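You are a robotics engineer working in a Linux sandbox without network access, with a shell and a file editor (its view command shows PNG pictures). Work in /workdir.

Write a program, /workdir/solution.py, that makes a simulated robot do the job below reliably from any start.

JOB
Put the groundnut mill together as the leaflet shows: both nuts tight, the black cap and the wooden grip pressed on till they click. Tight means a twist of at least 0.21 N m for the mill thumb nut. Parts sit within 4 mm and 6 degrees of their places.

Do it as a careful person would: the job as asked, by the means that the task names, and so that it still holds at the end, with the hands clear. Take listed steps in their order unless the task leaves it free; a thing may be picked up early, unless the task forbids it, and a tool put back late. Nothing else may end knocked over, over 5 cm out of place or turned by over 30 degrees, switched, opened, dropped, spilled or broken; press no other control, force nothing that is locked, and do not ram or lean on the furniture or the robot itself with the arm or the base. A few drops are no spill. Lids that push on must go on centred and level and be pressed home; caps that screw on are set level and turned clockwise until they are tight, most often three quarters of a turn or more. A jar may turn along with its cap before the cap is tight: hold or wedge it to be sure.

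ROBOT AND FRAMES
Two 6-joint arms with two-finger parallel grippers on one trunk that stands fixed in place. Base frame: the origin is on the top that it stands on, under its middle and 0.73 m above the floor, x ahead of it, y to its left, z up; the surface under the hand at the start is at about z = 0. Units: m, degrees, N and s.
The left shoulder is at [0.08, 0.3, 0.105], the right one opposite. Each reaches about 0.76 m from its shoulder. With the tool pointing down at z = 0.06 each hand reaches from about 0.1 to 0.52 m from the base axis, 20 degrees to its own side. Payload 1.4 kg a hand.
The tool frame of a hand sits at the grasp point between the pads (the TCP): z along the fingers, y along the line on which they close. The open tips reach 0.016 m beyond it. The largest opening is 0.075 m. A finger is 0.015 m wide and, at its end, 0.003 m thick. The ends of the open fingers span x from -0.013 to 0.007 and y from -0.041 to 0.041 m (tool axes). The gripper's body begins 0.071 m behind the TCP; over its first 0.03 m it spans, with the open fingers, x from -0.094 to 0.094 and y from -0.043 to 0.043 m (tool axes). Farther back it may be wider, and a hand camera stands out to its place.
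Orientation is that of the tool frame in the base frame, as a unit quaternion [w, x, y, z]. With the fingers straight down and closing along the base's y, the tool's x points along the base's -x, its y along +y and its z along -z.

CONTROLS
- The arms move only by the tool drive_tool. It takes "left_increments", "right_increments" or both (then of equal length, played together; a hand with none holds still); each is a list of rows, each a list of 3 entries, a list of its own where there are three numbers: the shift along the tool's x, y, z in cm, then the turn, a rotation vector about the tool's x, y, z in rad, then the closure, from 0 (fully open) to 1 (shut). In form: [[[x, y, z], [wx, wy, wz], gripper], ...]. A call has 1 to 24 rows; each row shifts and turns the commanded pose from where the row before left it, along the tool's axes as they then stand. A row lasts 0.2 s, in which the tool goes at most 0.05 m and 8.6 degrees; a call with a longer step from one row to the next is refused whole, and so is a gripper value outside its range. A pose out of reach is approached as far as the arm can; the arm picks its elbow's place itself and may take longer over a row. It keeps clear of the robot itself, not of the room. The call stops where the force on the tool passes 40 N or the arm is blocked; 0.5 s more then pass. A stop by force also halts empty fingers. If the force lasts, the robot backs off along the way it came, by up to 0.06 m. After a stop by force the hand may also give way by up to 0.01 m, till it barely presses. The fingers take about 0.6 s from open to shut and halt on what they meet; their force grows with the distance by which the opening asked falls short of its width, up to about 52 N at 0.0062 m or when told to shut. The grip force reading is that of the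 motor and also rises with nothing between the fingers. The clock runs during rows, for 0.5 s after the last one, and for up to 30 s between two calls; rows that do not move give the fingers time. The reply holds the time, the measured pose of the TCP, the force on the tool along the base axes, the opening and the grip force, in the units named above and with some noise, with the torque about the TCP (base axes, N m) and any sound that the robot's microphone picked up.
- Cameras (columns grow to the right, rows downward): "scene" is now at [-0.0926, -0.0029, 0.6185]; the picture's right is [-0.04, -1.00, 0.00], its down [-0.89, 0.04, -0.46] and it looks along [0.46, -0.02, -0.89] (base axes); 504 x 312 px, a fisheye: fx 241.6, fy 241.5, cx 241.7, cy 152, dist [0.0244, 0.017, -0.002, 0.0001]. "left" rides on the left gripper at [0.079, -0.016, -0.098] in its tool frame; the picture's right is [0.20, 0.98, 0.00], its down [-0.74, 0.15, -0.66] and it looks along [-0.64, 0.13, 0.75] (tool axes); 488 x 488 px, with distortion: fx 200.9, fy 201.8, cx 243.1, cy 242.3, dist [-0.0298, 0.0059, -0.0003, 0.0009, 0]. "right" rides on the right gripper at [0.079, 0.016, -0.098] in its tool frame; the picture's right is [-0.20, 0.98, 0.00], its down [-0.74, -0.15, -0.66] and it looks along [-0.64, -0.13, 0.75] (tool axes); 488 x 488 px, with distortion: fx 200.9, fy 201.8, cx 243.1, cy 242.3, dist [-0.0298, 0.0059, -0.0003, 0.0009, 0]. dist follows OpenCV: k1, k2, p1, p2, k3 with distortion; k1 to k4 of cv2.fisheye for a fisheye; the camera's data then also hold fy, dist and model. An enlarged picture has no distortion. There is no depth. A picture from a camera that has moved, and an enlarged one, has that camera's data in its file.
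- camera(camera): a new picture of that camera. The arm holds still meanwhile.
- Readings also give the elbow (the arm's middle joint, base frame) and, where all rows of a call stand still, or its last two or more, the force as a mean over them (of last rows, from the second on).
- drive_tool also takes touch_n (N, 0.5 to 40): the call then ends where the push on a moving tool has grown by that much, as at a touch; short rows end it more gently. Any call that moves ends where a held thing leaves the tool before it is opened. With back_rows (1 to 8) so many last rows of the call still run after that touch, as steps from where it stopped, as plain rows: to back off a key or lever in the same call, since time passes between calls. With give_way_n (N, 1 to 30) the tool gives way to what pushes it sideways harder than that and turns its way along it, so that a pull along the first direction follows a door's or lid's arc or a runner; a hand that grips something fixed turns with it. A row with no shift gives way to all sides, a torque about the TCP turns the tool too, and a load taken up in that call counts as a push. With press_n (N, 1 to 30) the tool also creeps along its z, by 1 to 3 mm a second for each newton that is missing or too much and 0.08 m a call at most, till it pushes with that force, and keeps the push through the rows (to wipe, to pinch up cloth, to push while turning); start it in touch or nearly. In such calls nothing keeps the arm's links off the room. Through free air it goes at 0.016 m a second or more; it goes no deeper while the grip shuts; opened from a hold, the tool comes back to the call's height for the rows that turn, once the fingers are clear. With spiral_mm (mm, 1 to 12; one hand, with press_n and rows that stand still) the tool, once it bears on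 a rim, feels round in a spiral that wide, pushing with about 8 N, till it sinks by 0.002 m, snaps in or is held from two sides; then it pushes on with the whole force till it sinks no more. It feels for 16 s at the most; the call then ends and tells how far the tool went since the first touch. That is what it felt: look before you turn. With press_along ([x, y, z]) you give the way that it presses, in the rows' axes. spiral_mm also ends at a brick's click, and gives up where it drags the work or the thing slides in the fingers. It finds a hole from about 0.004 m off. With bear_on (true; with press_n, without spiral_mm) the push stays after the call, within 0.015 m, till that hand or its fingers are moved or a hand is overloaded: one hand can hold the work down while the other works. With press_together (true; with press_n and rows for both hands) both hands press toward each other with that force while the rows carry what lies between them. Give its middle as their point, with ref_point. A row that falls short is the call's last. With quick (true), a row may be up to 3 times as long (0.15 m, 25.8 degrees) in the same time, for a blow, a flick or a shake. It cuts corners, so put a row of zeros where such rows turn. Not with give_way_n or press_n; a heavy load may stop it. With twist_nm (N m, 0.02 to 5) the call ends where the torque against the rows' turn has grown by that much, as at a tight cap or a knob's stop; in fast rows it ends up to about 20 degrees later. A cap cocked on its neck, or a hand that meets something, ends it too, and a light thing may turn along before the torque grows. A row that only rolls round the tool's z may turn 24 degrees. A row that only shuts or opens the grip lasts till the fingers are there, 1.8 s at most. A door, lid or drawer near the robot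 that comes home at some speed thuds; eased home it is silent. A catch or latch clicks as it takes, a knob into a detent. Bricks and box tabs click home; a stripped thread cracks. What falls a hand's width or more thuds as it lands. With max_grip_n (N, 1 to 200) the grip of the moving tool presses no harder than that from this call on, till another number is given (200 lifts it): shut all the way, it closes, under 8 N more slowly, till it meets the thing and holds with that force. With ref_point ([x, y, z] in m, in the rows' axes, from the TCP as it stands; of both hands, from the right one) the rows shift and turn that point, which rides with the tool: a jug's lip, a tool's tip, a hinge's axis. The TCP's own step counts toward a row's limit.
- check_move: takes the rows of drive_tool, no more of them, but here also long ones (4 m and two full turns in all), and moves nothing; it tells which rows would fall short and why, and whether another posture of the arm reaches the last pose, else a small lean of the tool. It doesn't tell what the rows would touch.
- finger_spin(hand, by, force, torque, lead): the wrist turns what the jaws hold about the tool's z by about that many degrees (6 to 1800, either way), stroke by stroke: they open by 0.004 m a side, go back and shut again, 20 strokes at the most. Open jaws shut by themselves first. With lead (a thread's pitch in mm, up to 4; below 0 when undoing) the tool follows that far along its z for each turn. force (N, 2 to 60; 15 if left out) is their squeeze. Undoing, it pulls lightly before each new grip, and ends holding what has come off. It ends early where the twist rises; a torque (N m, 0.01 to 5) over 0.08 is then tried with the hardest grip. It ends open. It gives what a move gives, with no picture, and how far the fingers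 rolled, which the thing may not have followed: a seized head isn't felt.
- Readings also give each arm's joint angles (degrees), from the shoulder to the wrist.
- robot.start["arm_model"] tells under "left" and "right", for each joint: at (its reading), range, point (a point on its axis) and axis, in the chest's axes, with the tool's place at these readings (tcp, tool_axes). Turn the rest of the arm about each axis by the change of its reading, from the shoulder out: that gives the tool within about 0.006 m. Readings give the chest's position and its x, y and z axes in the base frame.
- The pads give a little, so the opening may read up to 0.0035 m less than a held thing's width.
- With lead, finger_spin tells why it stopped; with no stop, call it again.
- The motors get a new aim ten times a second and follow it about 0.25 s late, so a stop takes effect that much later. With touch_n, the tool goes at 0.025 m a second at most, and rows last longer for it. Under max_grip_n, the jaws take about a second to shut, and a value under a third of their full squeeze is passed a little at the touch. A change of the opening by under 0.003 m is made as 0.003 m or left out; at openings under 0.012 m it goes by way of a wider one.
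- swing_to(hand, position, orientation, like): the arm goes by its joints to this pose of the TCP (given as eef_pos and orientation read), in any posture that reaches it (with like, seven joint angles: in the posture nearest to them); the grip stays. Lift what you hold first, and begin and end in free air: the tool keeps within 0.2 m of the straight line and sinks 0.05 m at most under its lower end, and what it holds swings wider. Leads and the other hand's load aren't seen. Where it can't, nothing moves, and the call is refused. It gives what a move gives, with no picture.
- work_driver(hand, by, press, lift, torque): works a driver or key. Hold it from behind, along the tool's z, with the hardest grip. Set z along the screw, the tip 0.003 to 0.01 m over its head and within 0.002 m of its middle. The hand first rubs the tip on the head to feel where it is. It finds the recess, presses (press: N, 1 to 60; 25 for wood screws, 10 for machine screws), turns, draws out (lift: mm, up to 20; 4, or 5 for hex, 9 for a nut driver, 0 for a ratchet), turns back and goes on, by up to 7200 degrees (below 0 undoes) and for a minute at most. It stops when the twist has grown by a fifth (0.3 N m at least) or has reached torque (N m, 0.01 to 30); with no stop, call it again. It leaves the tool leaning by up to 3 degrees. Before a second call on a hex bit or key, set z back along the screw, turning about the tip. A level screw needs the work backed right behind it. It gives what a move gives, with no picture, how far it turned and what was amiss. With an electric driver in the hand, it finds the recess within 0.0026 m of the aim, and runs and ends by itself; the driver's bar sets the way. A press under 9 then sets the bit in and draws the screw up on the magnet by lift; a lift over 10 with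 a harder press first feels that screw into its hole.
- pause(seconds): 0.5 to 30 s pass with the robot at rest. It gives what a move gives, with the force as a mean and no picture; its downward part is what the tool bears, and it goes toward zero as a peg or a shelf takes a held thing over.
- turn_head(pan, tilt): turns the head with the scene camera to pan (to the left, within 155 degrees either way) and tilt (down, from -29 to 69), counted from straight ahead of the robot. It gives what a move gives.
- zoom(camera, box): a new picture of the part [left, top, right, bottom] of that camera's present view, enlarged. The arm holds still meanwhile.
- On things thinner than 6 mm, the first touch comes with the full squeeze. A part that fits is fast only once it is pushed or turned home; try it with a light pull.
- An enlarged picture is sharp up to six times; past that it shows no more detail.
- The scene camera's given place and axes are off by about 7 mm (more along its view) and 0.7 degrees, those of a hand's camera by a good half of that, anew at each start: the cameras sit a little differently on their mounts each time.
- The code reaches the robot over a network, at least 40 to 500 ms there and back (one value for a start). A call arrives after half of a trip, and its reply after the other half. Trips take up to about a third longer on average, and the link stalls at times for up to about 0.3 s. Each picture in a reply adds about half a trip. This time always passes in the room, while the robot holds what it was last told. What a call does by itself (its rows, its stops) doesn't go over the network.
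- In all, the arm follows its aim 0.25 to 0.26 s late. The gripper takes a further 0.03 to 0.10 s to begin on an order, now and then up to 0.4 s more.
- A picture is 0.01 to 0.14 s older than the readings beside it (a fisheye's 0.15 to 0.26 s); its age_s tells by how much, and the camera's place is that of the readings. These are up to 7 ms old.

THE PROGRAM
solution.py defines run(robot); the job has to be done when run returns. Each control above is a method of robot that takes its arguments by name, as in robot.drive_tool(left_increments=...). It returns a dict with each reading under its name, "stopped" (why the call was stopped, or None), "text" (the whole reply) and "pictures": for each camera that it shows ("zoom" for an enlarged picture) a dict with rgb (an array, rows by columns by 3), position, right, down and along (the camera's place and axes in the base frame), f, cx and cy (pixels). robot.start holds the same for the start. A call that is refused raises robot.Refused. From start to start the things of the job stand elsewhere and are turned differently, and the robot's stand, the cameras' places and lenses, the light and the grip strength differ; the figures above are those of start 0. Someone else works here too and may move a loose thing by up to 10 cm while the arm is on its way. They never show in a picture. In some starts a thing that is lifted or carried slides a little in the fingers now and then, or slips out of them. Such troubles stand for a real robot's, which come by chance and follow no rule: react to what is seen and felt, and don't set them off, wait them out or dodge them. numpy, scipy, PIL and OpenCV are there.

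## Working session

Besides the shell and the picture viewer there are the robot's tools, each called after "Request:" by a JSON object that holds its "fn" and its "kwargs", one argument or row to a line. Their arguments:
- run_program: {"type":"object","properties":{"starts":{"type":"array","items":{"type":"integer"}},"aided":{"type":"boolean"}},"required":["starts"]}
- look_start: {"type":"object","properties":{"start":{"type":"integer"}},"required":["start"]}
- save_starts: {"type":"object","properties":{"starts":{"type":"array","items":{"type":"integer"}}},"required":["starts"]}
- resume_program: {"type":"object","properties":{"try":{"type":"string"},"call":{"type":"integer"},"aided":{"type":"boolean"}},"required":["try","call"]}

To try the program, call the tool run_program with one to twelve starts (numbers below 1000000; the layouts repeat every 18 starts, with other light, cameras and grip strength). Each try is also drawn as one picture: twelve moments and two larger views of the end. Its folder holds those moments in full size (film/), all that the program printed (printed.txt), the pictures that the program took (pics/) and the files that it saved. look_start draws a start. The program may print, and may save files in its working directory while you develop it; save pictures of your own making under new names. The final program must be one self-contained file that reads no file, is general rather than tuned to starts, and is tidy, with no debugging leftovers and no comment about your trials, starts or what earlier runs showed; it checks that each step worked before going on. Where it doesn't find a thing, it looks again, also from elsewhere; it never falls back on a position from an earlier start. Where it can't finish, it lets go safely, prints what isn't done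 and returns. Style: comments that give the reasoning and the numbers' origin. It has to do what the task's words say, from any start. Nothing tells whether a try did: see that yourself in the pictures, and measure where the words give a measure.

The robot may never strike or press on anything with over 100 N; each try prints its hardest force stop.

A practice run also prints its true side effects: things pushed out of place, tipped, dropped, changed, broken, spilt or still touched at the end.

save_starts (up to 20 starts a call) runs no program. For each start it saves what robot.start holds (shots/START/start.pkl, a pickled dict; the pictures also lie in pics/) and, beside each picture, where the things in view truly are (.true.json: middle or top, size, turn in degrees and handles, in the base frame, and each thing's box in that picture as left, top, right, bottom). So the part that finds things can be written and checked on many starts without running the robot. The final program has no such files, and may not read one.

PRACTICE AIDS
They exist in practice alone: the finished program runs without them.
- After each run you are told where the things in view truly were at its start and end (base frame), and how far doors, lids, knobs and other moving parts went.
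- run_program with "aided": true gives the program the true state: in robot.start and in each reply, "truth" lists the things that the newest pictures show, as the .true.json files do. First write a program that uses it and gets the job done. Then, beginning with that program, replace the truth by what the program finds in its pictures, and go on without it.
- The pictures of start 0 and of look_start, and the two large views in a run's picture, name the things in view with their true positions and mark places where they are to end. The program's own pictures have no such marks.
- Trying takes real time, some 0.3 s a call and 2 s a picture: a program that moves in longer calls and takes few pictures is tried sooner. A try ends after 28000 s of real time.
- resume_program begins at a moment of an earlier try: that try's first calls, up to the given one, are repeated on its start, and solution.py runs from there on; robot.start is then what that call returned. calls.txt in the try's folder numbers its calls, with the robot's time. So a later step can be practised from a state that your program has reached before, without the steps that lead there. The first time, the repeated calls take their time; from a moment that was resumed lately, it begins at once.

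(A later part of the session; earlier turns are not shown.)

```bash
cd /workdir/dev; cat p3_models.py p4_kin.py dbg.py mont.py; cat ../solution.py
```

```text
# ----------------------------------------------------------------------------
# The mill's parts (mm), measured in enlarged pictures. Each stands on z = 0.
# ----------------------------------------------------------------------------
POST = 72  # the posts' distance from the middle

STAND = [box(-100, 100, -65, 65, 0, 17.5, "wood"),
         prism(rounded(90, 52, 18), 17.5, 26, "red", posts=False),
         Lathe([(13.8, 26), (13.8, 58, 0), (12.8, 59), (6.9, 59), (5.3, 57.4), (5.3, 28, 0)], colour="red")]
for end in (-POST, POST):
    STAND += [Lathe([(9.2, 26), (7.8, 36, 0), (7.8, 117), (0, 117)], (end, 0), "red"),
              Lathe([(4.2, 117), (4.2, 149.5, 0), (3.8, 149.6, 0), (3.8, 175, 0), (2, 178, 0), (0, 178)], (end, 0))]

HOLDER = [box(-40, 40, -35, 35, 0, 45, "wood")]

MODELS = {
    "bowl": [Lathe([(48.3, 0), (54, 31), (55.5, 32.5, 0), (54.5, 34, 0), (53, 32), (46.4, 5), (17.9, 5),
                    (17.9, 22.7), (14.3, 22.7), (14.3, 0)], colour="light")],
    "spindle": [Lathe([(3.5, 0, 0), (5, 1.5, 0), (5, 159), (0, 159)]), prism(hexagon(8.7), 159, 172.6),
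                Lathe([(3.6, 172.6, 0), (3.6, 182.7, 0), (2.7, 185.3, 0), (1.2, 187, 0), (0, 187)])],
    "lower burr": [Lathe([(27.6, 0), (27.6, 15), (5.5, 15), (5.5, 0)], colour="dark")],
    "upper burr": [Lathe([(27.6, 0), (27.6, 14.8), (12.6, 14.8), (12.6, 19.5, 0), (11.1, 21), (5.5, 21),
                          (5.5, 0)], colour="light")],
    "worm": [Lathe([(9.5, 30, 0), (9.5, 34), (5.6, 34), (5.6, 0, 0)], colour="light"),
             Lathe([(0, 0), (9.5, 0, 0), (12.1, 4, 0), (12.1, 27, 0), (9.5, 30, 0)])],
    "hopper": [Lathe([(23, 0), (53, 42), (53, 48), (49.6, 48), (20.5, 0)], colour="red")],
    "bridge": [box(-62, -10, -6.8, 6.8, 1, 13, "light"), box(10, 62, -6.8, 6.8, 1, 13, "light")],
    "nut": [Lathe([(0, 0), (8.5, 0), (8.5, 6, 0), (14.6, 6), (14.6, 18, 0), (13.9, 19), (4.1, 19), (4.1, 1, 0)],
                  colour="gold")],
    "collar": [Lathe([(11, 0), (11, 30), (6.8, 30), (5.4, 28.6), (5.4, 0)], colour="light")],
    "crank": [Lathe([(12, 0), (12, 15), (5, 15, 0), (5, 0, 0)], colour="red"),
              box(10, 82, -6.7, 6.7, 1.5, 11.5, "red"),
              Lathe([(0, 0), (11.4, 0), (11.4, 15), (0, 15)], (92, 0), "red"),
              Lathe([(3.8, 15), (3.8, 38, 0), (2.3, 40.6, 0), (0, 41)], (92, 0))],
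    "cap": [Lathe([(0, 0), (11, 0), (11, 16), (6.5, 19.7, 0), (0, 20)], colour="dark")],
    "grip": [Lathe([(0, 0), (11, 0, 0), (11.8, 1), (11.8, 28, 0), (14.2, 42, 0), (12, 54.3, 0), (8, 56, 0),
                    (0, 56)], colour="wood")],
}
for end in (-1, 1):
    MODELS["hopper"] += [Lathe([(5.2, 26.5), (11, 26.5), (11, 52.5), (5.2, 52.5), (5.2, 26.6, 0)], (end * POST, 0), "red"),
                         box(*sorted([end * 51, end * 62]), -5.4, 5.4, 35, 46, "red")]
for x, bore in ((-POST, 5.2), (0, 5.6), (POST, 5.2)):
    MODELS["bridge"].append(Lathe([(12, 0), (12, 14), (bore, 14), (bore, 0)], (x, 0), "light"))


def hand_solids(opening):
    """What of its own hand the hand camera sees, a little oversize (tool axes)."""
    solids = [box(-94, 13, -52, 52, -101, -62)]
    for s in (-1, 1):
        def section(x0, x1, thick, z):
            y = s * (opening / MM / 2 - 0.6)
            return [(x0, y, z), (x1, y, z), (x1, y + s * thick, z), (x0, y + s * min(thick, 9), z)]
        knuckle = section(-18, 8.5, 7, -5)
        solids += [Block(section(-2, 8, 4, 17), knuckle), Block(knuckle, section(-62, 11, 28, -62))]
    return solids


# ----------------------------------------------------------------------------
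# The arm's geometry.
# ----------------------------------------------------------------------------
def spins(axis, angles):
    """Rotation matrices about one coordinate axis, for an array of angles."""
    R = np.zeros(np.shape(angles) + (3, 3))
    i, j = (axis + 1) % 3, (axis + 2) % 3
    R[..., axis, axis] = 1
    R[..., i, i] = R[..., j, j] = np.cos(angles)
    R[..., j, i], R[..., i, j] = np.sin(angles), -np.sin(angles)
    return R


LEVEL_HAND = np.array([[0, 0, 1], [0, 1, 0], [-1, 0, 0]], float)  # fingers along x, camera below


def hand_axes(heading, tilt, roll=0.0):
    """Tool axes with the fingers `tilt` from straight down, towards `heading`."""
    return turn(UP * heading) @ spins(1, np.pi / 2 - tilt) @ spins(0, roll) @ LEVEL_HAND


class Linkage:
    """Closed-form kinematics for arrays of poses. The six joints are: azimuth,
    upper arm's elevation, elbow bend, wrist bend, wrist yaw and roll."""

    def __init__(self, model, chest):
        point, axis = np.array(model["point"]) + chest, unit(model["axis"])
        self.base, shoulder, elbow, wrist = point[0], point[1], point[3], point[4]
        ends = np.linalg.lstsq(np.c_[axis[5], -axis[6]], point[6] - point[5], rcond=None)[0]
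        cross = point[6] + ends[1] * axis[6]  # where the yaw and roll axes meet
        tool = pose(np.array(model["tcp"]) + chest, np.array(model["tool_axes"]).T)
        self.shoulder = np.array([length((shoulder - self.base)[:2]), shoulder[2]])
        self.links = length(elbow - shoulder), length(wrist - elbow), length(cross - wrist)
        self.offset = -carry(inverse(tool), cross)
        now = self.joints(tool)
        room = (np.array(model["range"]) - np.array(model["at"])[:, None])[[0, 1, 3, 4, 5, 6]] * DEG
        # Each joint's sense follows from its axis; these are the axes of mine.
        side = np.array([-np.sin(now[0]), np.cos(now[0]), 0])
        mine = [UP, -side, side, side, np.cross(unit(cross - wrist), side), tool[:3, 2]]
        sense = np.sign(np.sum(axis[[0, 1, 3, 4, 5, 6]] * mine, 1))
        self.low, self.high = np.sort(now[:, None] + sense[:, None] * room, 1).T

    def joints(self, T):
        """Joint angles for tool poses; NaN where the arm is too short."""
        R = T[..., :3, :3]
        w = T[..., :3, 3] - R @ self.offset - [*self.base[:2], 0]
        azimuth = np.arctan2(w[..., 1], w[..., 0])
        local = spins(2, -azimuth) @ R @ LEVEL_HAND.T
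        yaw = np.arcsin(np.clip(local[..., 1, 0], -1, 1))
        pitch = np.arctan2(local[..., 2, 0], local[..., 0, 0])
        roll = np.arctan2(-local[..., 1, 2], local[..., 1, 1])
        upper, fore, short = self.links
        out = np.hypot(w[..., 0], w[..., 1]) - self.shoulder[0] - short * np.cos(pitch)
        up = w[..., 2] - self.shoulder[1] - short * np.sin(pitch)
        with np.errstate(invalid="ignore"):
            bend = np.arccos((out ** 2 + up ** 2 - upper ** 2 - fore ** 2) / (2 * upper * fore))
        lift = np.arctan2(up, out) + np.arctan2(fore * np.sin(bend), upper + fore * np.cos(bend))
        return np.stack([azimuth, lift, bend, wrap(lift - bend - pitch), yaw, roll], -1)

    def skeleton(self, q):
        """Shoulder, elbow, wrist and wrist cross for joint angles."""
        slopes = np.cumsum(q[..., 1:4] * [1, -1, -1], -1)
        steps = np.stack([np.cos(slopes), np.sin(slopes)], -1) * np.array(self.links)[:, None]
        plane = self.shoulder + np.cumsum(np.concatenate([0 * steps[..., :1, :], steps], -2), -2)
        return np.stack([self.base[0] + plane[..., 0] * np.cos(q[..., :1]),
                         self.base[1] + plane[..., 0] * np.sin(q[..., :1]), plane[..., 1]], -1)

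    def tool(self, q):
        q = np.asarray(q, float)
        T = np.zeros(q.shape[:-1] + (4, 4))
        T[..., :3, :3] = (spins(2, q[..., 0]) @ spins(1, q[..., 2] + q[..., 3] - q[..., 1])
                          @ spins(2, q[..., 4]) @ spins(0, q[..., 5]) @ LEVEL_HAND)
        T[..., :3, 3] = self.skeleton(q)[..., 3, :] + T[..., :3, :3] @ self.offset
        T[..., 3, 3] = 1
        return T

    def slack(self, q):
        """How far the joints are from their nearest stop (negative: out of reach).
        A nearly straight elbow counts as a stop, as the arm is unsteady there."""
        room = np.minimum(q - self.low, self.high - q).min(-1)
        return np.nan_to_num(np.minimum(room, q[..., 2] - 18 * DEG), nan=-1.0)
import pickle
exec(open('/workdir/dev/p1_geom.py').read()); exec(open('/workdir/dev/p2_vision.py').read())
from mont import mont
def draw(view,scene,others=(),k=1,cols=((0,255,0),(255,255,0),(0,255,255),(255,0,255))):
    im=cv2.resize(view.rgb,None,fx=k,fy=k,interpolation=cv2.INTER_CUBIC)
    for i,(s,T) in enumerate(scene):
        p,a=visible_edges(view,s,T,[x for j,x in enumerate(scene) if j!=i]+list(others))
        if len(p)==0: continue
        for u in view.project(p): cv2.circle(im,tuple(np.round((u+0.5)*k*16-8).astype(int)),10,cols[i%len(cols)],-1,cv2.LINE_AA,4)
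    return im
exec(open('/workdir/dev/p3_models.py').read()); exec(open('/workdir/dev/p4_kin.py').read())
np.set_printoptions(linewidth=200,suppress=True)
def toolT(r,h):
    q=r[h+'_orientation']; return pose(r[h+'_eef_pos'],Rotation.from_quat([*q[1:],q[0]]).as_matrix())
import cv2,numpy as np
def mont(ims,cols,size,path,labels=None):
    out=[]
    for i,im in enumerate(ims):
        im=np.asarray(im); h,w=im.shape[:2]; k=size/max(h,w)
        t=np.zeros((size,size,3),np.uint8); r=cv2.resize(im,(int(w*k),int(h*k)),interpolation=cv2.INTER_AREA if k<1 else cv2.INTER_CUBIC); t[:r.shape[0],:r.shape[1]]=r
        if labels: cv2.putText(t,str(labels[i]),(3,14),0,0.45,(255,255,0),1)
        out.append(t)
    while len(out)%cols: out.append(np.zeros((size,size,3),np.uint8))
    cv2.imwrite(path,np.vstack([np.hstack(out[i:i+cols]) for i in range(0,len(out),cols)])[...,::-1])
import numpy as np
import cv2
from scipy.spatial.transform import Rotation

# ----------------------------------------------------------------------------
# Poses are 4 x 4 matrices. Lengths are metres; MM and DEG make numbers legible.
# ----------------------------------------------------------------------------
MM, DEG = 1e-3, np.pi / 180
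UP = np.array([0.0, 0.0, 1.0])


def unit(v):
    v = np.asarray(v, float)
    return v / np.maximum(np.linalg.norm(v, axis=-1, keepdims=True), 1e-12)


def length(v):
    return float(np.linalg.norm(v))


def wrap(angle, period=2 * np.pi):
    return (angle + period / 2) % period - period / 2


def turn(vector):
    return cv2.Rodrigues(np.asarray(vector, float))[0]


def turn_of(matrix):
    return Rotation.from_matrix(matrix[:3, :3]).as_rotvec()


def pose(place=(0, 0, 0), axes=None):
    T = np.eye(4)
    T[:3, 3] = place
    if axes is not None:
        T[:3, :3] = axes
    return T


def upright(place, yaw=0.0):
    return pose(place, turn(UP * yaw))


def inverse(T):
    return pose(-T[:3, :3].T @ T[:3, 3], T[:3, :3].T)


def carry(T, points):
    return np.asarray(points, float) @ T[:3, :3].T + T[:3, 3]


def shifted(T, by):
    return pose(T[:3, 3] + by, T[:3, :3])


def turned_about(T, vector, point):
    R = turn(vector)
    return pose(R @ (T[:3, 3] - point) + point, R @ T[:3, :3])


def yaw_of(T):
    return float(np.arctan2(T[1, 0], T[0, 0]))


def angle_between(a, b):
    return float(np.arctan2(length(np.cross(a, b)), np.dot(a, b)))


def swing(a, b):
    """The shortest turn that takes direction a to direction b."""
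    return unit(np.cross(a, b)) * angle_between(a, b)


def blend(A, B, share):
    return pose(A[:3, 3] + share * (B[:3, 3] - A[:3, 3]),
                A[:3, :3] @ turn(share * turn_of(inverse(A) @ B)))


# ----------------------------------------------------------------------------
# Solids. Each gives its edges as seen from an eye, and what a ray meets first.
# ----------------------------------------------------------------------------
def line_points(a, b, step):
    n = max(int(round(length(b - a) / step)), 1)
    share = (np.arange(n)[:, None] + 0.5) / n
    return a + share * (b - a), np.tile(unit(b - a), (n, 1))


class Lathe:
    """A turned solid. The profile lists (radius, height) in mm; a third entry
    of 0 marks a rounded corner, which shows no edge of its own."""

    def __init__(self, profile, at=(0, 0), colour=None, outline=True):
        self.r = np.array([p[0] for p in profile]) * MM
        self.z = np.array([p[1] for p in profile]) * MM
        self.sharp = [len(p) < 3 or p[2] for p in profile]
        self.at = np.array([at[0], at[1], 0]) * MM
        self.colour, self.outline = colour, outline

    def hull(self):
        a = np.arange(12) * np.pi / 6
        return np.vstack([np.c_[r * np.cos(a), r * np.sin(a), 0 * a + z]
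                          for r, z in zip(self.r, self.z)]) + self.at

    def edges(self, eye, step):
        found = []
        for r, z, sharp in zip(self.r, self.z, self.sharp):
            if sharp and r > 0:
                n = max(int(2 * np.pi * r / step), 12)
                a = (np.arange(n) + 0.5) * 2 * np.pi / n
                found.append((np.c_[r * np.cos(a), r * np.sin(a), 0 * a + z] + self.at,
                              np.c_[-np.sin(a), np.cos(a), 0 * a]))
        e = eye - self.at
        for r0, z0, r1, z1 in zip(self.r, self.z, self.r[1:], self.z[1:]):
            if z1 <= z0 or not self.outline:
                continue  # flats and bores have no outline
            # A cone's outline is where its tangent plane holds the eye.
            c = (r0 + (r1 - r0) * (e[2] - z0) / (z1 - z0)) / max(np.hypot(e[0], e[1]), 1e-9)
            if abs(c) < 1:
                for a in np.arctan2(e[1], e[0]) + np.array([-1, 1]) * np.arccos(c):
                    out = np.array([np.cos(a), np.sin(a), 0])
                    found.append(line_points(self.at + r0 * out + z0 * UP,
                                             self.at + r1 * out + z1 * UP, step))
        return found

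    def hit(self, origin, rays):
        """Distance along each unit ray to the surface (inf for a miss)."""
        o = origin - self.at
        best = np.full(len(rays), np.inf)
        dz, flat = rays[:, 2], rays[:, 0] ** 2 + rays[:, 1] ** 2
        across, start = rays[:, :2] @ o[:2], o[0] ** 2 + o[1] ** 2
        with np.errstate(all="ignore"):
            for r0, z0, r1, z1 in zip(self.r, self.z, self.r[1:], self.z[1:]):
                if z0 == z1:
                    t = (z0 - o[2]) / dz
                    rr = start + 2 * t * across + t * t * flat
                    ok = (t > 0) & (rr >= min(r0, r1) ** 2) & (rr <= max(r0, r1) ** 2)
                    best = np.where(ok & (t < best), t, best)
                    continue
                k = (r1 - r0) / (z1 - z0)
                m = r0 + k * (o[2] - z0)
                a, b = flat - (k * dz) ** 2, across - m * k * dz
                root = np.sqrt(b * b - a * (start - m * m))
                for t in ((-b - root) / a, (-b + root) / a):
                    z = o[2] + t * dz
                    ok = (t > 0) & (z >= min(z0, z1)) & (z <= max(z0, z1))
                    best = np.where(ok & (t < best), t, best)
        return best


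class Block:
    """A convex solid between two polygons with corresponding corners (mm)."""

    def __init__(self, bottom, top, colour=None, posts=True, drawn=True):
        self.bottom, self.top = np.array(bottom, float) * MM, np.array(top, float) * MM
        self.colour, self.posts, self.drawn = colour, posts, drawn
< truncated lines 320-371 >
...l = carry(inverse(T), eye), rays @ T[:3, :3]
        for solid in solids:
            best = np.minimum(best, solid.hit(origin, local))
    return best


def hull_of(solids):
    return np.vstack([solid.hull() for solid in solids])


# ----------------------------------------------------------------------------
# Pictures, and fitting a model's edges to them.
# ----------------------------------------------------------------------------
class View:
    """A picture with its camera. eye is the camera's pose (right, down, along)."""

    def __init__(self, picture, eye=None):
        self.rgb = np.asarray(picture["rgb"])
        self.height, self.width = self.rgb.shape[:2]
        self.focal = np.array([picture["f"], picture.get("fy", picture["f"])], float)
        self.centre = np.array([picture["cx"], picture["cy"]], float)
        self.model, self.dist = picture.get("model"), picture.get("dist")
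        axes = np.array([picture["right"], picture["down"], picture["along"]], float).T
        u, _, vt = np.linalg.svd(axes)
        self.eye = pose(picture["position"], u @ vt) if eye is None else eye
        # Logarithms make an edge as strong in shade as in bright light.
        self.log = cv2.GaussianBlur(np.log(self.rgb.astype(np.float32) + 12), (0, 0), 0.8)

    def project(self, points):
        c = carry(inverse(self.eye), np.atleast_2d(points))
        xy = c[:, :2] / np.maximum(c[:, 2:], 1e-4)
        rr = np.sum(xy * xy, 1, keepdims=True)
        if self.model == "fisheye":
            a = np.arctan(np.sqrt(rr))
            xy = unit(xy) * a * (1 + sum(k * a ** (2 * i + 2) for i, k in enumerate(self.dist)))
        elif self.model:
            k1, k2, p1, p2 = self.dist[:4]
            x, y, rr = xy[:, :1], xy[:, 1:], np.minimum(rr, 4.0)
            xy = xy * (1 + k1 * rr + k2 * rr * rr) + np.hstack(
                [2 * p1 * x * y + p2 * (rr + 2 * x * x), p1 * (rr + 2 * y * y) + 2 * p2 * x * y])
        return xy * self.focal + self.centre

    def inside(self, pixels, margin=0):
        return np.all((pixels >= margin) & (pixels <= np.array([self.width, self.height]) - 1 - margin), 1)

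    def sample(self, image, pixels):
        pixels = np.asarray(pixels, np.float32)
        return cv2.remap(image, pixels[..., 0], pixels[..., 1], cv2.INTER_LINEAR,
                         borderMode=cv2.BORDER_REPLICATE)


def visible_edges(view, solids, T, others, spacing=5.0):
    """Points on the edges that the view shows of a model at T, with their
    directions, about `spacing` pixels apart."""
    eye = view.eye[:3, 3]
    local_eye = carry(inverse(T), eye)
    found = []
    for solid in solids:
        step = spacing * length(solid.hull().mean(0) - local_eye) / view.focal[0]
        found += solid.edges(local_eye, step)
    points = carry(T, np.vstack([p for p, _ in found]))
    along = np.vstack([d for _, d in found]) @ T[:3, :3].T
    keep = view.inside(view.project(points), 3) & ((points - eye) @ view.eye[:3, 2] > 0.02)
    points, along = points[keep], along[keep]
    far = np.linalg.norm(points - eye, axis=1)
    keep = first_hit([(solids, T)] + list(others), eye, unit(points - eye)) > far - 0.7 * MM
    return points[keep], along[keep]


def edge_normals(view, points, along):
    pixels = view.project(points)
    tangent = unit(view.project(points + 0.2 * MM * along) - pixels)
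    return pixels, tangent, np.c_[-tangent[:, 1], tangent[:, 0]]


def edge_profiles(view, pixels, tangent, normal, reach):
    """How much like an edge (0 to 1) the picture is at each whole pixel up to
    `reach` along each normal, and that edge's offset to a fraction of a pixel."""
    offsets = np.arange(-reach - 2, reach + 3, dtype=float)
    line = pixels[:, None] + offsets[None, :, None] * normal[:, None]
    strips = [view.sample(view.log, line + s * tangent[:, None]) for s in (-1.5, 0, 1.5)]
    mean = sum(strips) / 3
    across = np.linalg.norm(mean[:, 2:] - mean[:, :-2], axis=2) / 2
    lengthwise = np.linalg.norm(strips[2] - strips[0], axis=2)[:, 2:-2] / 3
    left, mid, right = across[:, :-2], across[:, 1:-1], across[:, 2:]
    peak = (mid > left) & (mid >= right)
    fine = offsets[2:-2] + np.where(peak, (right - left) / (2 * (2 * mid - left - right) + 1e-9), 0)
    # Sensor grain gives slopes of about 0.015 a pixel; clear edges 0.05 and more.
    strength = mid ** 2 / (mid ** 2 + 0.04 ** 2 + (2 * lengthwise) ** 2)
    return np.where(peak, strength, 0), fine


def fit(views, solids, T, others=(), spread=(5 * MM, 3 * DEG), prior=None, reach=4 * MM):
    """Moves the model from T until its edges lie on the pictures' edges.

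    Each edge point is drawn to the picture's edges within a window that
    narrows from `reach` to about a pixel. `spread` is how far the model may
    plausibly be from `prior`: shift and turn, each one number or one for each
    axis of the frame. Returns the pose, the share of the edges that the
    pictures bear out, and the covariance (shift, turn) about the model's middle."""
    prior = T if prior is None else prior
    hull = hull_of(solids)
    middle = (hull.min(0) + hull.max(0)) / 2
    stiffness = np.diag(1 / np.r_[np.ones(3) * spread[0], np.ones(3) * spread[1]] ** 2)
    support, H = 0.0, stiffness
    for stage in range(7):
        gathered = []
        centre = carry(T, middle)
        for view in views:
            points, along = visible_edges(view, solids, T, others)
            if len(points) < 5:
                continue
            pixels, tangent, normal = edge_normals(view, points, along)
            scale = view.focal[0] / length(points.mean(0) - view.eye[:3, 3])
            window = max(reach * scale * 0.55 ** stage if stage < 5 else 0, 1.2)
            strength, offset = edge_profiles(view, pixels, tangent, normal, int(min(2 * window + 2, 60)))
            slope = np.stack([np.sum((view.project(points + 1e-4 * e) - pixels) * normal, 1) / 1e-4
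                              for e in np.eye(3)], 1)
            gathered.append((np.hstack([slope, np.cross(points - centre, slope)]), strength, offset, window))
        if not gathered:
            return T, 0.0, np.linalg.inv(stiffness)
        away = np.r_[centre - carry(prior, middle), turn_of(T @ inverse(prior))]
        step = np.zeros(6)
        for _ in range(5):
            H, g, borne = stiffness.copy(), -stiffness @ (away + step), []
            for J, strength, offset, window in gathered:
                miss = offset - (J @ step)[:, None]
                pull = strength * np.exp(-0.5 * (miss / window) ** 2)
                total = pull.sum(1) + 0.15  # the 0.15 stands for "no edge here"
                # Neighbouring points err alike, so each counts as 2 px off at best.
                weight = pull.sum(1) / total / (4 + window ** 2)
                H += J.T @ (J * weight[:, None])
                g += J.T @ ((pull * miss).sum(1) / total / (4 + window ** 2))
                borne.append(pull.max(1))
            step += np.linalg.solve(H, g)
        support = float(np.concatenate(borne).mean())
        T = shifted(turned_about(T, step[3:], centre), step[:3])
    return T, support, np.linalg.inv(H)


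def slide_to_edges(view, solids, T, others, reach):
    """Slides the model across the view, by up to `reach`, to where its edges
    match best. Returns the pose there and the match (0 to 1)."""
    depth = (carry(T, hull_of(solids).mean(0)) - view.eye[:3, 3]) @ view.eye[:3, 2]
    points, along = visible_edges(view, solids, T, others, spacing=8)
    if len(points) < 8:
        return T, 0.0
    pixels, _, normal = edge_normals(view, points, along)
    span = reach * view.focal[0] / depth
    stride = max(span / 24, 1.0)
    soft = cv2.GaussianBlur(view.log, (0, 0), 0.7 * stride)
    slopes = [cv2.Sobel(soft, -1, 1 - i, i) * (stride + 1) / 16 for i in (0, 1)]
    steps = np.arange(-span, span + stride / 2, stride)
    shifts = np.stack(np.meshgrid(steps, steps), -1).reshape(-1, 2)
    at = pixels + shifts[:, None]
    gx, gy = (view.sample(slope, at) for slope in slopes)
    across = np.sum((gx * normal[:, :1] + gy * normal[:, 1:]) ** 2, 2)
    lengthwise = np.sum((gy * normal[:, :1] - gx * normal[:, 1:]) ** 2, 2)
    match = (across / (across + 0.04 ** 2 + 4 * lengthwise)).mean(1)
    best = int(np.argmax(match))
    return shifted(T, view.eye[:3, :2] @ (shifts[best] * depth / view.focal)), float(match[best])


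# ----------------------------------------------------------------------------
# The arm's geometry.
# ----------------------------------------------------------------------------
def spins(axis, angles):
    """Rotation matrices about one coordinate axis, for an array of angles."""
    R = np.zeros(np.shape(angles) + (3, 3))
    i, j = (axis + 1) % 3, (axis + 2) % 3
    R[..., axis, axis] = 1
    R[..., i, i] = R[..., j, j] = np.cos(angles)
    R[..., j, i], R[..., i, j] = np.sin(angles), -np.sin(angles)
    return R


LEVEL_HAND = np.array([[0, 0, 1], [0, 1, 0], [-1, 0, 0]], float)  # fingers along x, camera below


def hand_axes(heading, tilt, roll=0.0):
    """Tool axes with the fingers `tilt` from straight down, towards `heading`."""
    return turn(UP * heading) @ spins(1, np.pi / 2 - tilt) @ spins(0, roll) @ LEVEL_HAND


class Linkage:
    """Closed-form kinematics for arrays of poses. The six joints are: azimuth,
    upper arm's elevation, elbow bend, wrist bend, wrist yaw and roll."""

    def __init__(self, model, chest):
        point, axis = np.array(model["point"]) + chest, unit(model["axis"])
        self.base, shoulder, elbow, wrist = point[0], point[1], point[3], point[4]
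        ends = np.linalg.lstsq(np.c_[axis[5], -axis[6]], point[6] - point[5], rcond=None)[0]
        cross = point[6] + ends[1] * axis[6]  # where the yaw and roll axes meet
        tool = pose(np.array(model["tcp"]) + chest, np.array(model["tool_axes"]).T)
        self.shoulder = np.array([length((shoulder - self.base)[:2]), shoulder[2]])
        self.links = length(elbow - shoulder), length(wrist - elbow), length(cross - wrist)
        self.offset = -carry(inverse(tool), cross)
        now = self.joints(tool)
        room = (np.array(model["range"]) - np.array(model["at"])[:, None])[[0, 1, 3, 4, 5, 6]] * DEG
        # Each joint's sense follows from its axis; these are the axes of mine.
        side = np.array([-np.sin(now[0]), np.cos(now[0]), 0])
        mine = [UP, -side, side, side, np.cross(unit(cross - wrist), side), tool[:3, 2]]
        sense = np.sign(np.sum(axis[[0, 1, 3, 4, 5, 6]] * mine, 1))
        self.low, self.high = np.sort(now[:, None] + sense[:, None] * room, 1).T

    def joints(self, T):
        """Joint angles for tool poses; NaN where the arm is too short."""
        R = T[..., :3, :3]
        w = T[..., :3, 3] - R @ self.offset - [*self.base[:2], 0]
        azimuth = np.arctan2(w[..., 1], w[..., 0])
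        local = spins(2, -azimuth) @ R @ LEVEL_HAND.T
        yaw = np.arcsin(np.clip(local[..., 1, 0], -1, 1))
        pitch = np.arctan2(local[..., 2, 0], local[..., 0, 0])
        roll = np.arctan2(-local[..., 1, 2], local[..., 1, 1])
        upper, fore, short = self.links
        out = np.hypot(w[..., 0], w[..., 1]) - self.shoulder[0] - short * np.cos(pitch)
        up = w[..., 2] - self.shoulder[1] - short * np.sin(pitch)
        with np.errstate(invalid="ignore"):
            bend = np.arccos((out ** 2 + up ** 2 - upper ** 2 - fore ** 2) / (2 * upper * fore))
        lift = np.arctan2(up, out) + np.arctan2(fore * np.sin(bend), upper + fore * np.cos(bend))
        return np.stack([azimuth, lift, bend, wrap(lift - bend - pitch), yaw, roll], -1)

    def skeleton(self, q):
        """Shoulder, elbow, wrist and wrist cross for joint angles."""
        slopes = np.cumsum(q[..., 1:4] * [1, -1, -1], -1)
        steps = np.stack([np.cos(slopes), np.sin(slopes)], -1) * np.array(self.links)[:, None]
        plane = self.shoulder + np.cumsum(np.concatenate([0 * steps[..., :1, :], steps], -2), -2)
        return np.stack([self.base[0] + plane[..., 0] * np.cos(q[..., :1]),
                         self.base[1] + plane[..., 0] * np.sin(q[..., :1]), plane[..., 1]], -1)

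    def tool(self, q):
        q = np.asarray(q, float)
        T = np.zeros(q.shape[:-1] + (4, 4))
        T[..., :3, :3] = (spins(2, q[..., 0]) @ spins(1, q[..., 2] + q[..., 3] - q[..., 1])
                          @ spins(2, q[..., 4]) @ spins(0, q[..., 5]) @ LEVEL_HAND)
        T[..., :3, 3] = self.skeleton(q)[..., 3, :] + T[..., :3, :3] @ self.offset
        T[..., 3, 3] = 1
        return T

    def slack(self, q):
        """How far the joints are from their nearest stop (negative: out of reach).
        A nearly straight elbow counts as a stop, as the arm is unsteady there."""
        room = np.minimum(q - self.low, self.high - q).min(-1)
        return np.nan_to_num(np.minimum(room, q[..., 2] - 18 * DEG), nan=-1.0)
import pickle
class A:
    def __init__(s,robot,h):
        s.r=robot;s.h=h;s.k=Linkage(robot.start['arm_model'][h],np.array(robot.start['chest position'])); s.read(robot.start); s.cmd=s.T.copy(); s.g=0
    def read(s,r):
        s.last=r; q=r[s.h+'_orientation']; s.T=pose(r[s.h+'_eef_pos'],Rotation.from_quat([*q[1:],q[0]]).as_matrix()); s.q=s.k.joints(s.T)
    def goq(s,q,still=0,speed=1):
        q0=s.k.joints(s.cmd); dense=s.k.tool(q0+np.linspace(0,1,30)[:,None]*(q-q0))
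        n=int(max(np.linalg.norm(np.diff(dense[:,:3,3],axis=0),axis=1).max()*29/0.04,max(length(turn_of(inverse(a)@b)) for a,b in zip(dense,dense[1:]))*29/0.12)/speed)+1
        rows=[]
        for T in s.k.tool(q0+np.linspace(0,1,n+1)[1:,None]*(q-q0)):
            d=inverse(s.cmd)@T; rows.append([(d[:3,3]*100).tolist(),turn_of(d).tolist(),s.g]); s.cmd=T
        rows+=[[[0,0,0],[0,0,0],s.g]]*still
        for i in range(0,len(rows),24):
            s.read(s.r.drive_tool(**{s.h+'_increments':rows[i:i+24]}))
            if s.last['stopped'] or 'reach' in s.last['text']: print('!!',s.last['stopped'],[l for l in s.last['text'].split('\n') if 'reach' in l])
def run(robot):
    log={}
    a=A(robot,'left'); b=A(robot,'right')
    park=np.radians([0,130,75,40,0,0])
    for x in (a,b):
        x.goq(x.k.joints(pose([0.33,x.T[1,3],0.3],hand_axes(0,50*DEG))))
        x.goq(park)
        r=robot.zoom(camera=x.h,box=[150,150,330,330]); log[x.h]=(r['pictures']['zoom'],x.last)
    robot.turn_head(pan=8,tilt=54)
    r=robot.camera(camera='scene'); log['wide']=r['pictures']['scene']; log['truth']=r['truth']+robot.start['truth']; v=View(log['wide'])
    u=v.project([[x,y,0] for x in np.linspace(0.03,0.68,5) for y in np.linspace(-0.42,0.62,7)]); lo,hi=u.min(0),u.max(0); print(lo,hi)
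    n=np.ceil((hi-lo-8)/122).astype(int); log['tiles']=[]
    for x in np.linspace(lo[0],hi[0]-130,n[0]).astype(int):
        for y in np.linspace(lo[1],hi[1]-130,n[1]).astype(int):
            r=robot.zoom(camera='scene',box=[int(x),int(y),int(x)+130,int(y)+130]); log['tiles'].append(r['pictures']['zoom']); log['truth']+=r['truth']
    pickle.dump(log,open('log.pkl','wb'))
```

View /workdir/start0/pics/000_scene.png

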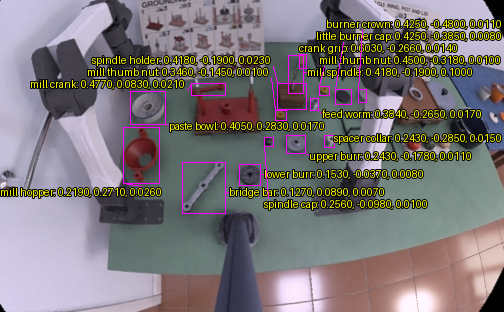

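```bash
cd /workdir/dev; cat > s1.py <<'EOF'
from dbg import *
import glob
def load(n):
    return pickle.load(open(glob.glob(f'/workdir/runs/00[89]_start{n}/log.pkl')[0],'rb'))
if __name__=='__main__':
    L=load(3)
    for t in L['tiles']: print({k:(v if k!='rgb' else v.shape) for k,v in t.items()})
    print({k:(v if k!='rgb' else v.shape) for k,v in L['wide'].items()})
    seen={}
    for t in L['truth']: seen[(t['name'],tuple(np.round(t.get('middle',t.get('top',[0])),3)))]=t
    for k,t in seen.items(): print(t)
EOF
python s1.py | cut -c1-330
```

```text
{'position': array([-0.0829,  0.0109,  0.6291]), 'right': array([ 0.1398, -0.9902,  0.    ]), 'down': array([-0.802 , -0.1132, -0.5865]), 'along': array([ 0.5807,  0.082 , -0.81  ]), 'f': 694.9, 'cx': 657.8, 'cy': 267.0, 'age_s': 0.196, 'rgb': (504, 504, 3)}
{'position': array([-0.0829,  0.0109,  0.6291]), 'right': array([ 0.1398, -0.9902,  0.    ]), 'down': array([-0.802 , -0.1132, -0.5865]), 'along': array([ 0.5807,  0.082 , -0.81  ]), 'f': 644.1, 'cx': 646.6, 'cy': 69.0, 'age_s': 0.22, 'rgb': (504, 504, 3)}
{'position': array([-0.0829,  0.0109,  0.6291]), 'right': array([ 0.1398, -0.9902,  0.    ]), 'down': array([-0.802 , -0.1132, -0.5865]), 'along': array([ 0.5807,  0.082 , -0.81  ]), 'f': 884.8, 'cx': 303.1, 'cy': 268.0, 'age_s': 0.21, 'rgb': (504, 504, 3)}
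{'position': array([-0.0829,  0.0109,  0.6291]), 'right': array([ 0.1398, -0.9902,  0.    ]), 'down': array([-0.802 , -0.1132, -0.5865]), 'along': array([ 0.5807,  0.082 , -0.81  ]), 'f': 846.5, 'cx': 303.5, 'cy': 50.4, 'age_s': 0.19, 'rgb': (504, 504, 3)}
{'position': array([-0.0829,  0.0109,  0.6291]), 'right': array([ 0.1398, -0.9902,  0.    ]), 'down': array([-0.802 , -0.1132, -0.5865]), 'along': array([ 0.5807,  0.082 , -0.81  ]), 'f': 766.2, 'cx': -87.1, 'cy': 267.6, 'age_s': 0.191, 'rgb': (504, 504, 3)}
{'position': array([-0.0829,  0.0109,  0.6291]), 'right': array([ 0.1398, -0.9902,  0.    ]), 'down': array([-0.802 , -0.1132, -0.5865]), 'along': array([ 0.5807,  0.082 , -0.81  ]), 'f': 717.8, 'cx': -81.6, 'cy': 60.0, 'age_s': 0.214, 'rgb': (504, 504, 3)}
{'position': array([-0.0829,  0.0109,  0.6291]), 'right': array([ 0.1398, -0.9902,  0.    ]), 'down': array([-0.802 , -0.1132, -0.5864]), 'along': array([ 0.5807,  0.082 , -0.81  ]), 'f': 241.6, 'cx': 241.7, 'cy': 152.0, 'fy': 241.5, 'dist': array([ 0.0244,  0.017 , -0.002 ,  0.0001]), 'model': 'fisheye', 'age_s': 0.216, 'rgb': 
{'name': 'paste bowl', 'centre': [0.472, 0.343, 0.017], 'size': [0.112, 0.109, 0.034], 'yaw': -78.0, 'tilt': 0, 'foot_top_z': [0.0, 0.034]}
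{'name': 'mill spindle', 'centre': [0.49, -0.079, 0.1], 'size': [0.01, 0.01, 0.187], 'yaw': -95.0, 'tilt': 0, 'foot_top_z': [0.006, 0.193]}
{'name': 'lower burr', 'centre': [0.313, -0.049, 0.008], 'size': [0.056, 0.056, 0.015], 'yaw': -95.0, 'tilt': 0, 'foot_top_z': [0.0, 0.015]}
{'name': 'upper burr', 'centre': [0.185, -0.014, 0.011], 'size': [0.056, 0.056, 0.021], 'yaw': -85.0, 'tilt': 0, 'foot_top_z': [0.0, 0.021]}
{'name': 'feed worm', 'centre': [0.282, 0.119, 0.017], 'size': [0.025, 0.025, 0.034], 'yaw': 10.0, 'tilt': 0, 'foot_top_z': [0.0, 0.034]}
{'name': 'mill hopper', 'centre': [0.295, 0.369, 0.026], 'size': [0.166, 0.106, 0.052], 'yaw': -179.0, 'tilt': 0, 'foot_top_z': [0.0, 0.052]}
{'name': 'bridge bar', 'centre': [0.223, 0.22, 0.007], 'size': [0.168, 0.024, 0.014], 'yaw': 137.0, 'tilt': 0, 'foot_top_z': [0.0, 0.014]}
{'name': 'spacer collar', 'centre': [0.409, -0.097, 0.015], 'size': [0.022, 0.022, 0.03], 'yaw': 131.0, 'tilt': 0, 'foot_top_z': [0.0, 0.03]}
{'name': 'mill crank', 'centre': [0.517, 0.055, 0.021], 'size': [0.118, 0.024, 0.041], 'yaw': 73.0, 'tilt': 0, 'foot_top_z': [0.0, 0.041]}
{'name': 'mill thumb nut', 'centre': [0.367, -0.185, 0.01], 'size': [0.03, 0.03, 0.019], 'yaw': 74.0, 'tilt': 0, 'foot_top_z': [0.0, 0.019]}
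{'name': 'spindle cap', 'centre': [0.417, -0.195, 0.01], 'size': [0.022, 0.022, 0.02], 'yaw': -77.0, 'tilt': 0, 'foot_top_z': [0.0, 0.02]}
{'name': 'crank grip', 'centre': [0.492, -0.198, 0.014], 'size': [0.029, 0.029, 0.056], 'yaw': -99.0, 'tilt': 87, 'foot_top_z': [-0.002, 0.029]}
{'name': 'little burner cap', 'centre': [0.475, -0.285, 0.008], 'size': [0.056, 0.056, 0.015], 'yaw': -90.0, 'tilt': 0, 'foot_top_z': [0.0, 0.015]}
{'name': 'square pan support', 'centre': [0.32, -0.335, 0.023], 'size': [0.17, 0.17, 0.046], 'yaw': -90.0, 'tilt': 0, 'foot_top_z': [0.0, 0.046]}
{'name': 'burner crown', 'centre': [0.475, -0.38, 0.011], 'size': [0.058, 0.058, 0.021], 'yaw': -90.0, 'tilt': 0, 'foot_top_z': [0.0, 0.021]}
```

```bash
cd /workdir/dev; cat > s2.py <<'EOF'
from s1 import *
def stitch(tiles,f=850):
    c=[np.array([[(u-t['cx'])/t['f'],(v-t['cy'])/t['f']] for u,v in ((0,0),(503,503))]) for t in tiles]
    lo,hi=np.min(c,(0,1)),np.max(c,(0,1)); w,h=np.ceil((hi-lo)*f).astype(int)
    out=np.zeros((h,w,3),np.float32); wt=np.zeros((h,w,1),np.float32)
    for t in tiles:
        k=f/t['f']; M=np.array([[k,0,-lo[0]*f-k*t['cx']],[0,k,-lo[1]*f-k*t['cy']]])
        ramp=np.minimum(np.arange(504)+1,504-np.arange(504)).astype(np.float32); m=cv2.warpAffine(np.minimum.outer(ramp,ramp)**2,M,(w,h))[...,None]
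        out+=cv2.warpAffine(t['rgb'].astype(np.float32),M,(w,h),borderMode=cv2.BORDER_REPLICATE)*m; wt+=m
    return dict(tiles[0],rgb=(out/np.maximum(wt,1e-6)).astype(np.uint8),f=f,cx=-lo[0]*f,cy=-lo[1]*f)
if __name__=='__main__':
    import sys
    p=stitch(load(int(sys.argv[1]))['tiles']); cv2.imwrite('/tmp/a.png',p['rgb'][...,::-1]); print(p['rgb'].shape)
EOF
python s2.py 3
```

```text
(900, 1546, 3)
```

View /tmp/a.png

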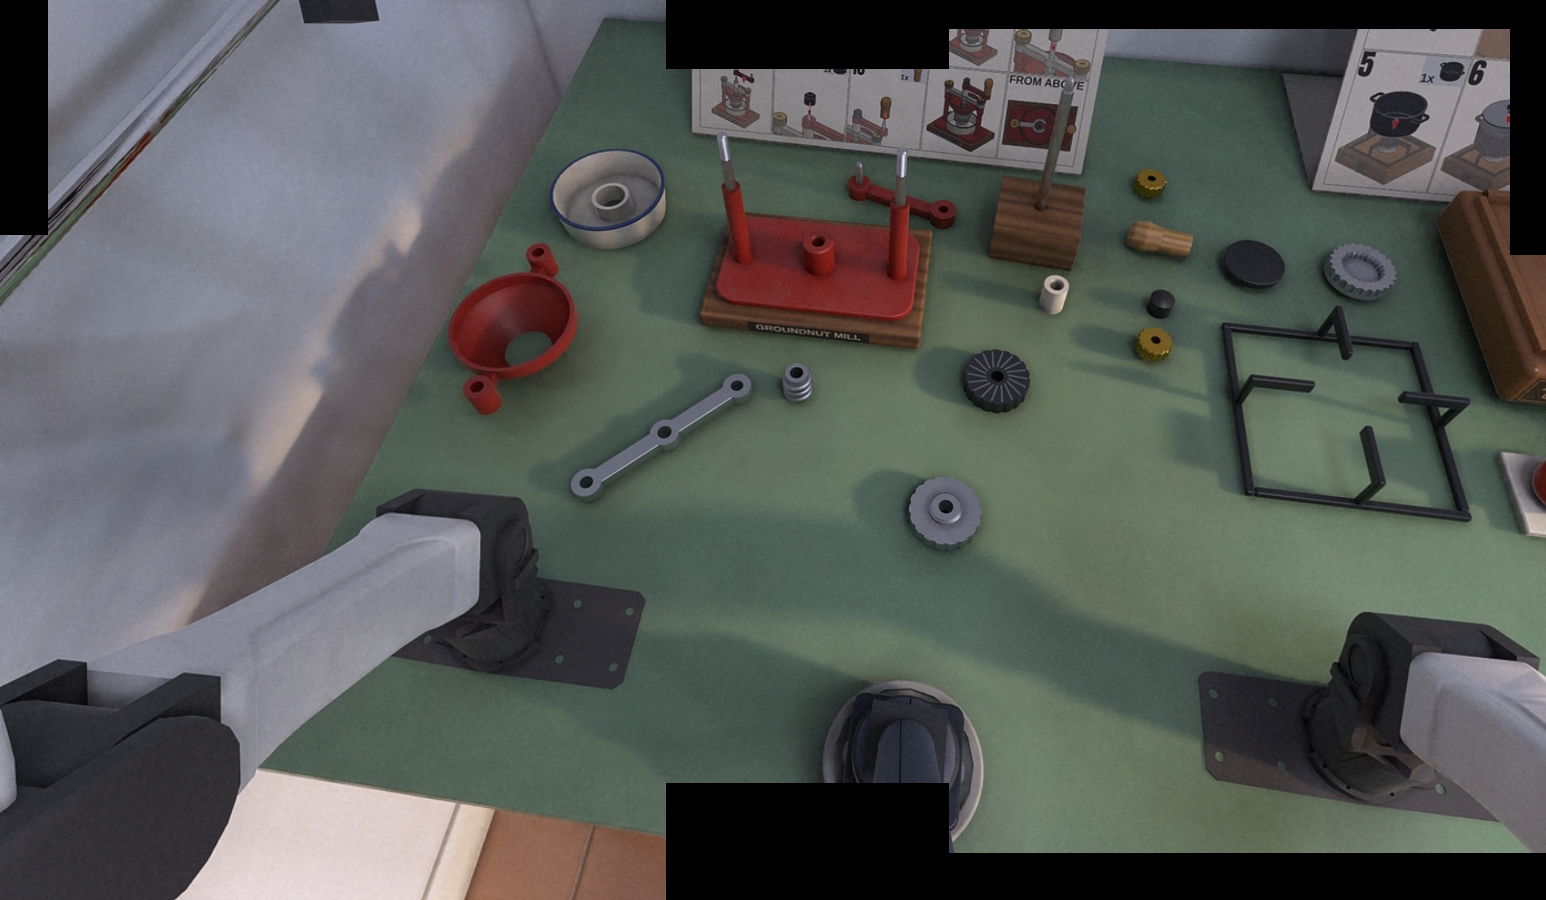

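```bash
cd /workdir/dev; ls ../shots; cat > s3.py <<'EOF'
from s2 import *
ns=[0,1,2,4,6,7,8,9,10,11,12,13,14,15,16,17]
ims=[cv2.resize(stitch(load(n)['tiles'])['rgb'][:620,300:1400],(495,279),interpolation=cv2.INTER_AREA) for n in ns]
for i,n in zip(ims,ns): cv2.putText(i,str(n),(3,14),0,0.5,(255,255,0),1)
cv2.imwrite('/tmp/a.png',np.vstack([np.hstack(ims[i:i+4]) for i in range(0,16,4)])[...,::-1])
EOF
python s3.py
```

```text
0
1
10
11
12
13
14
15
16
17
2
3
4
6
7
8
9
```

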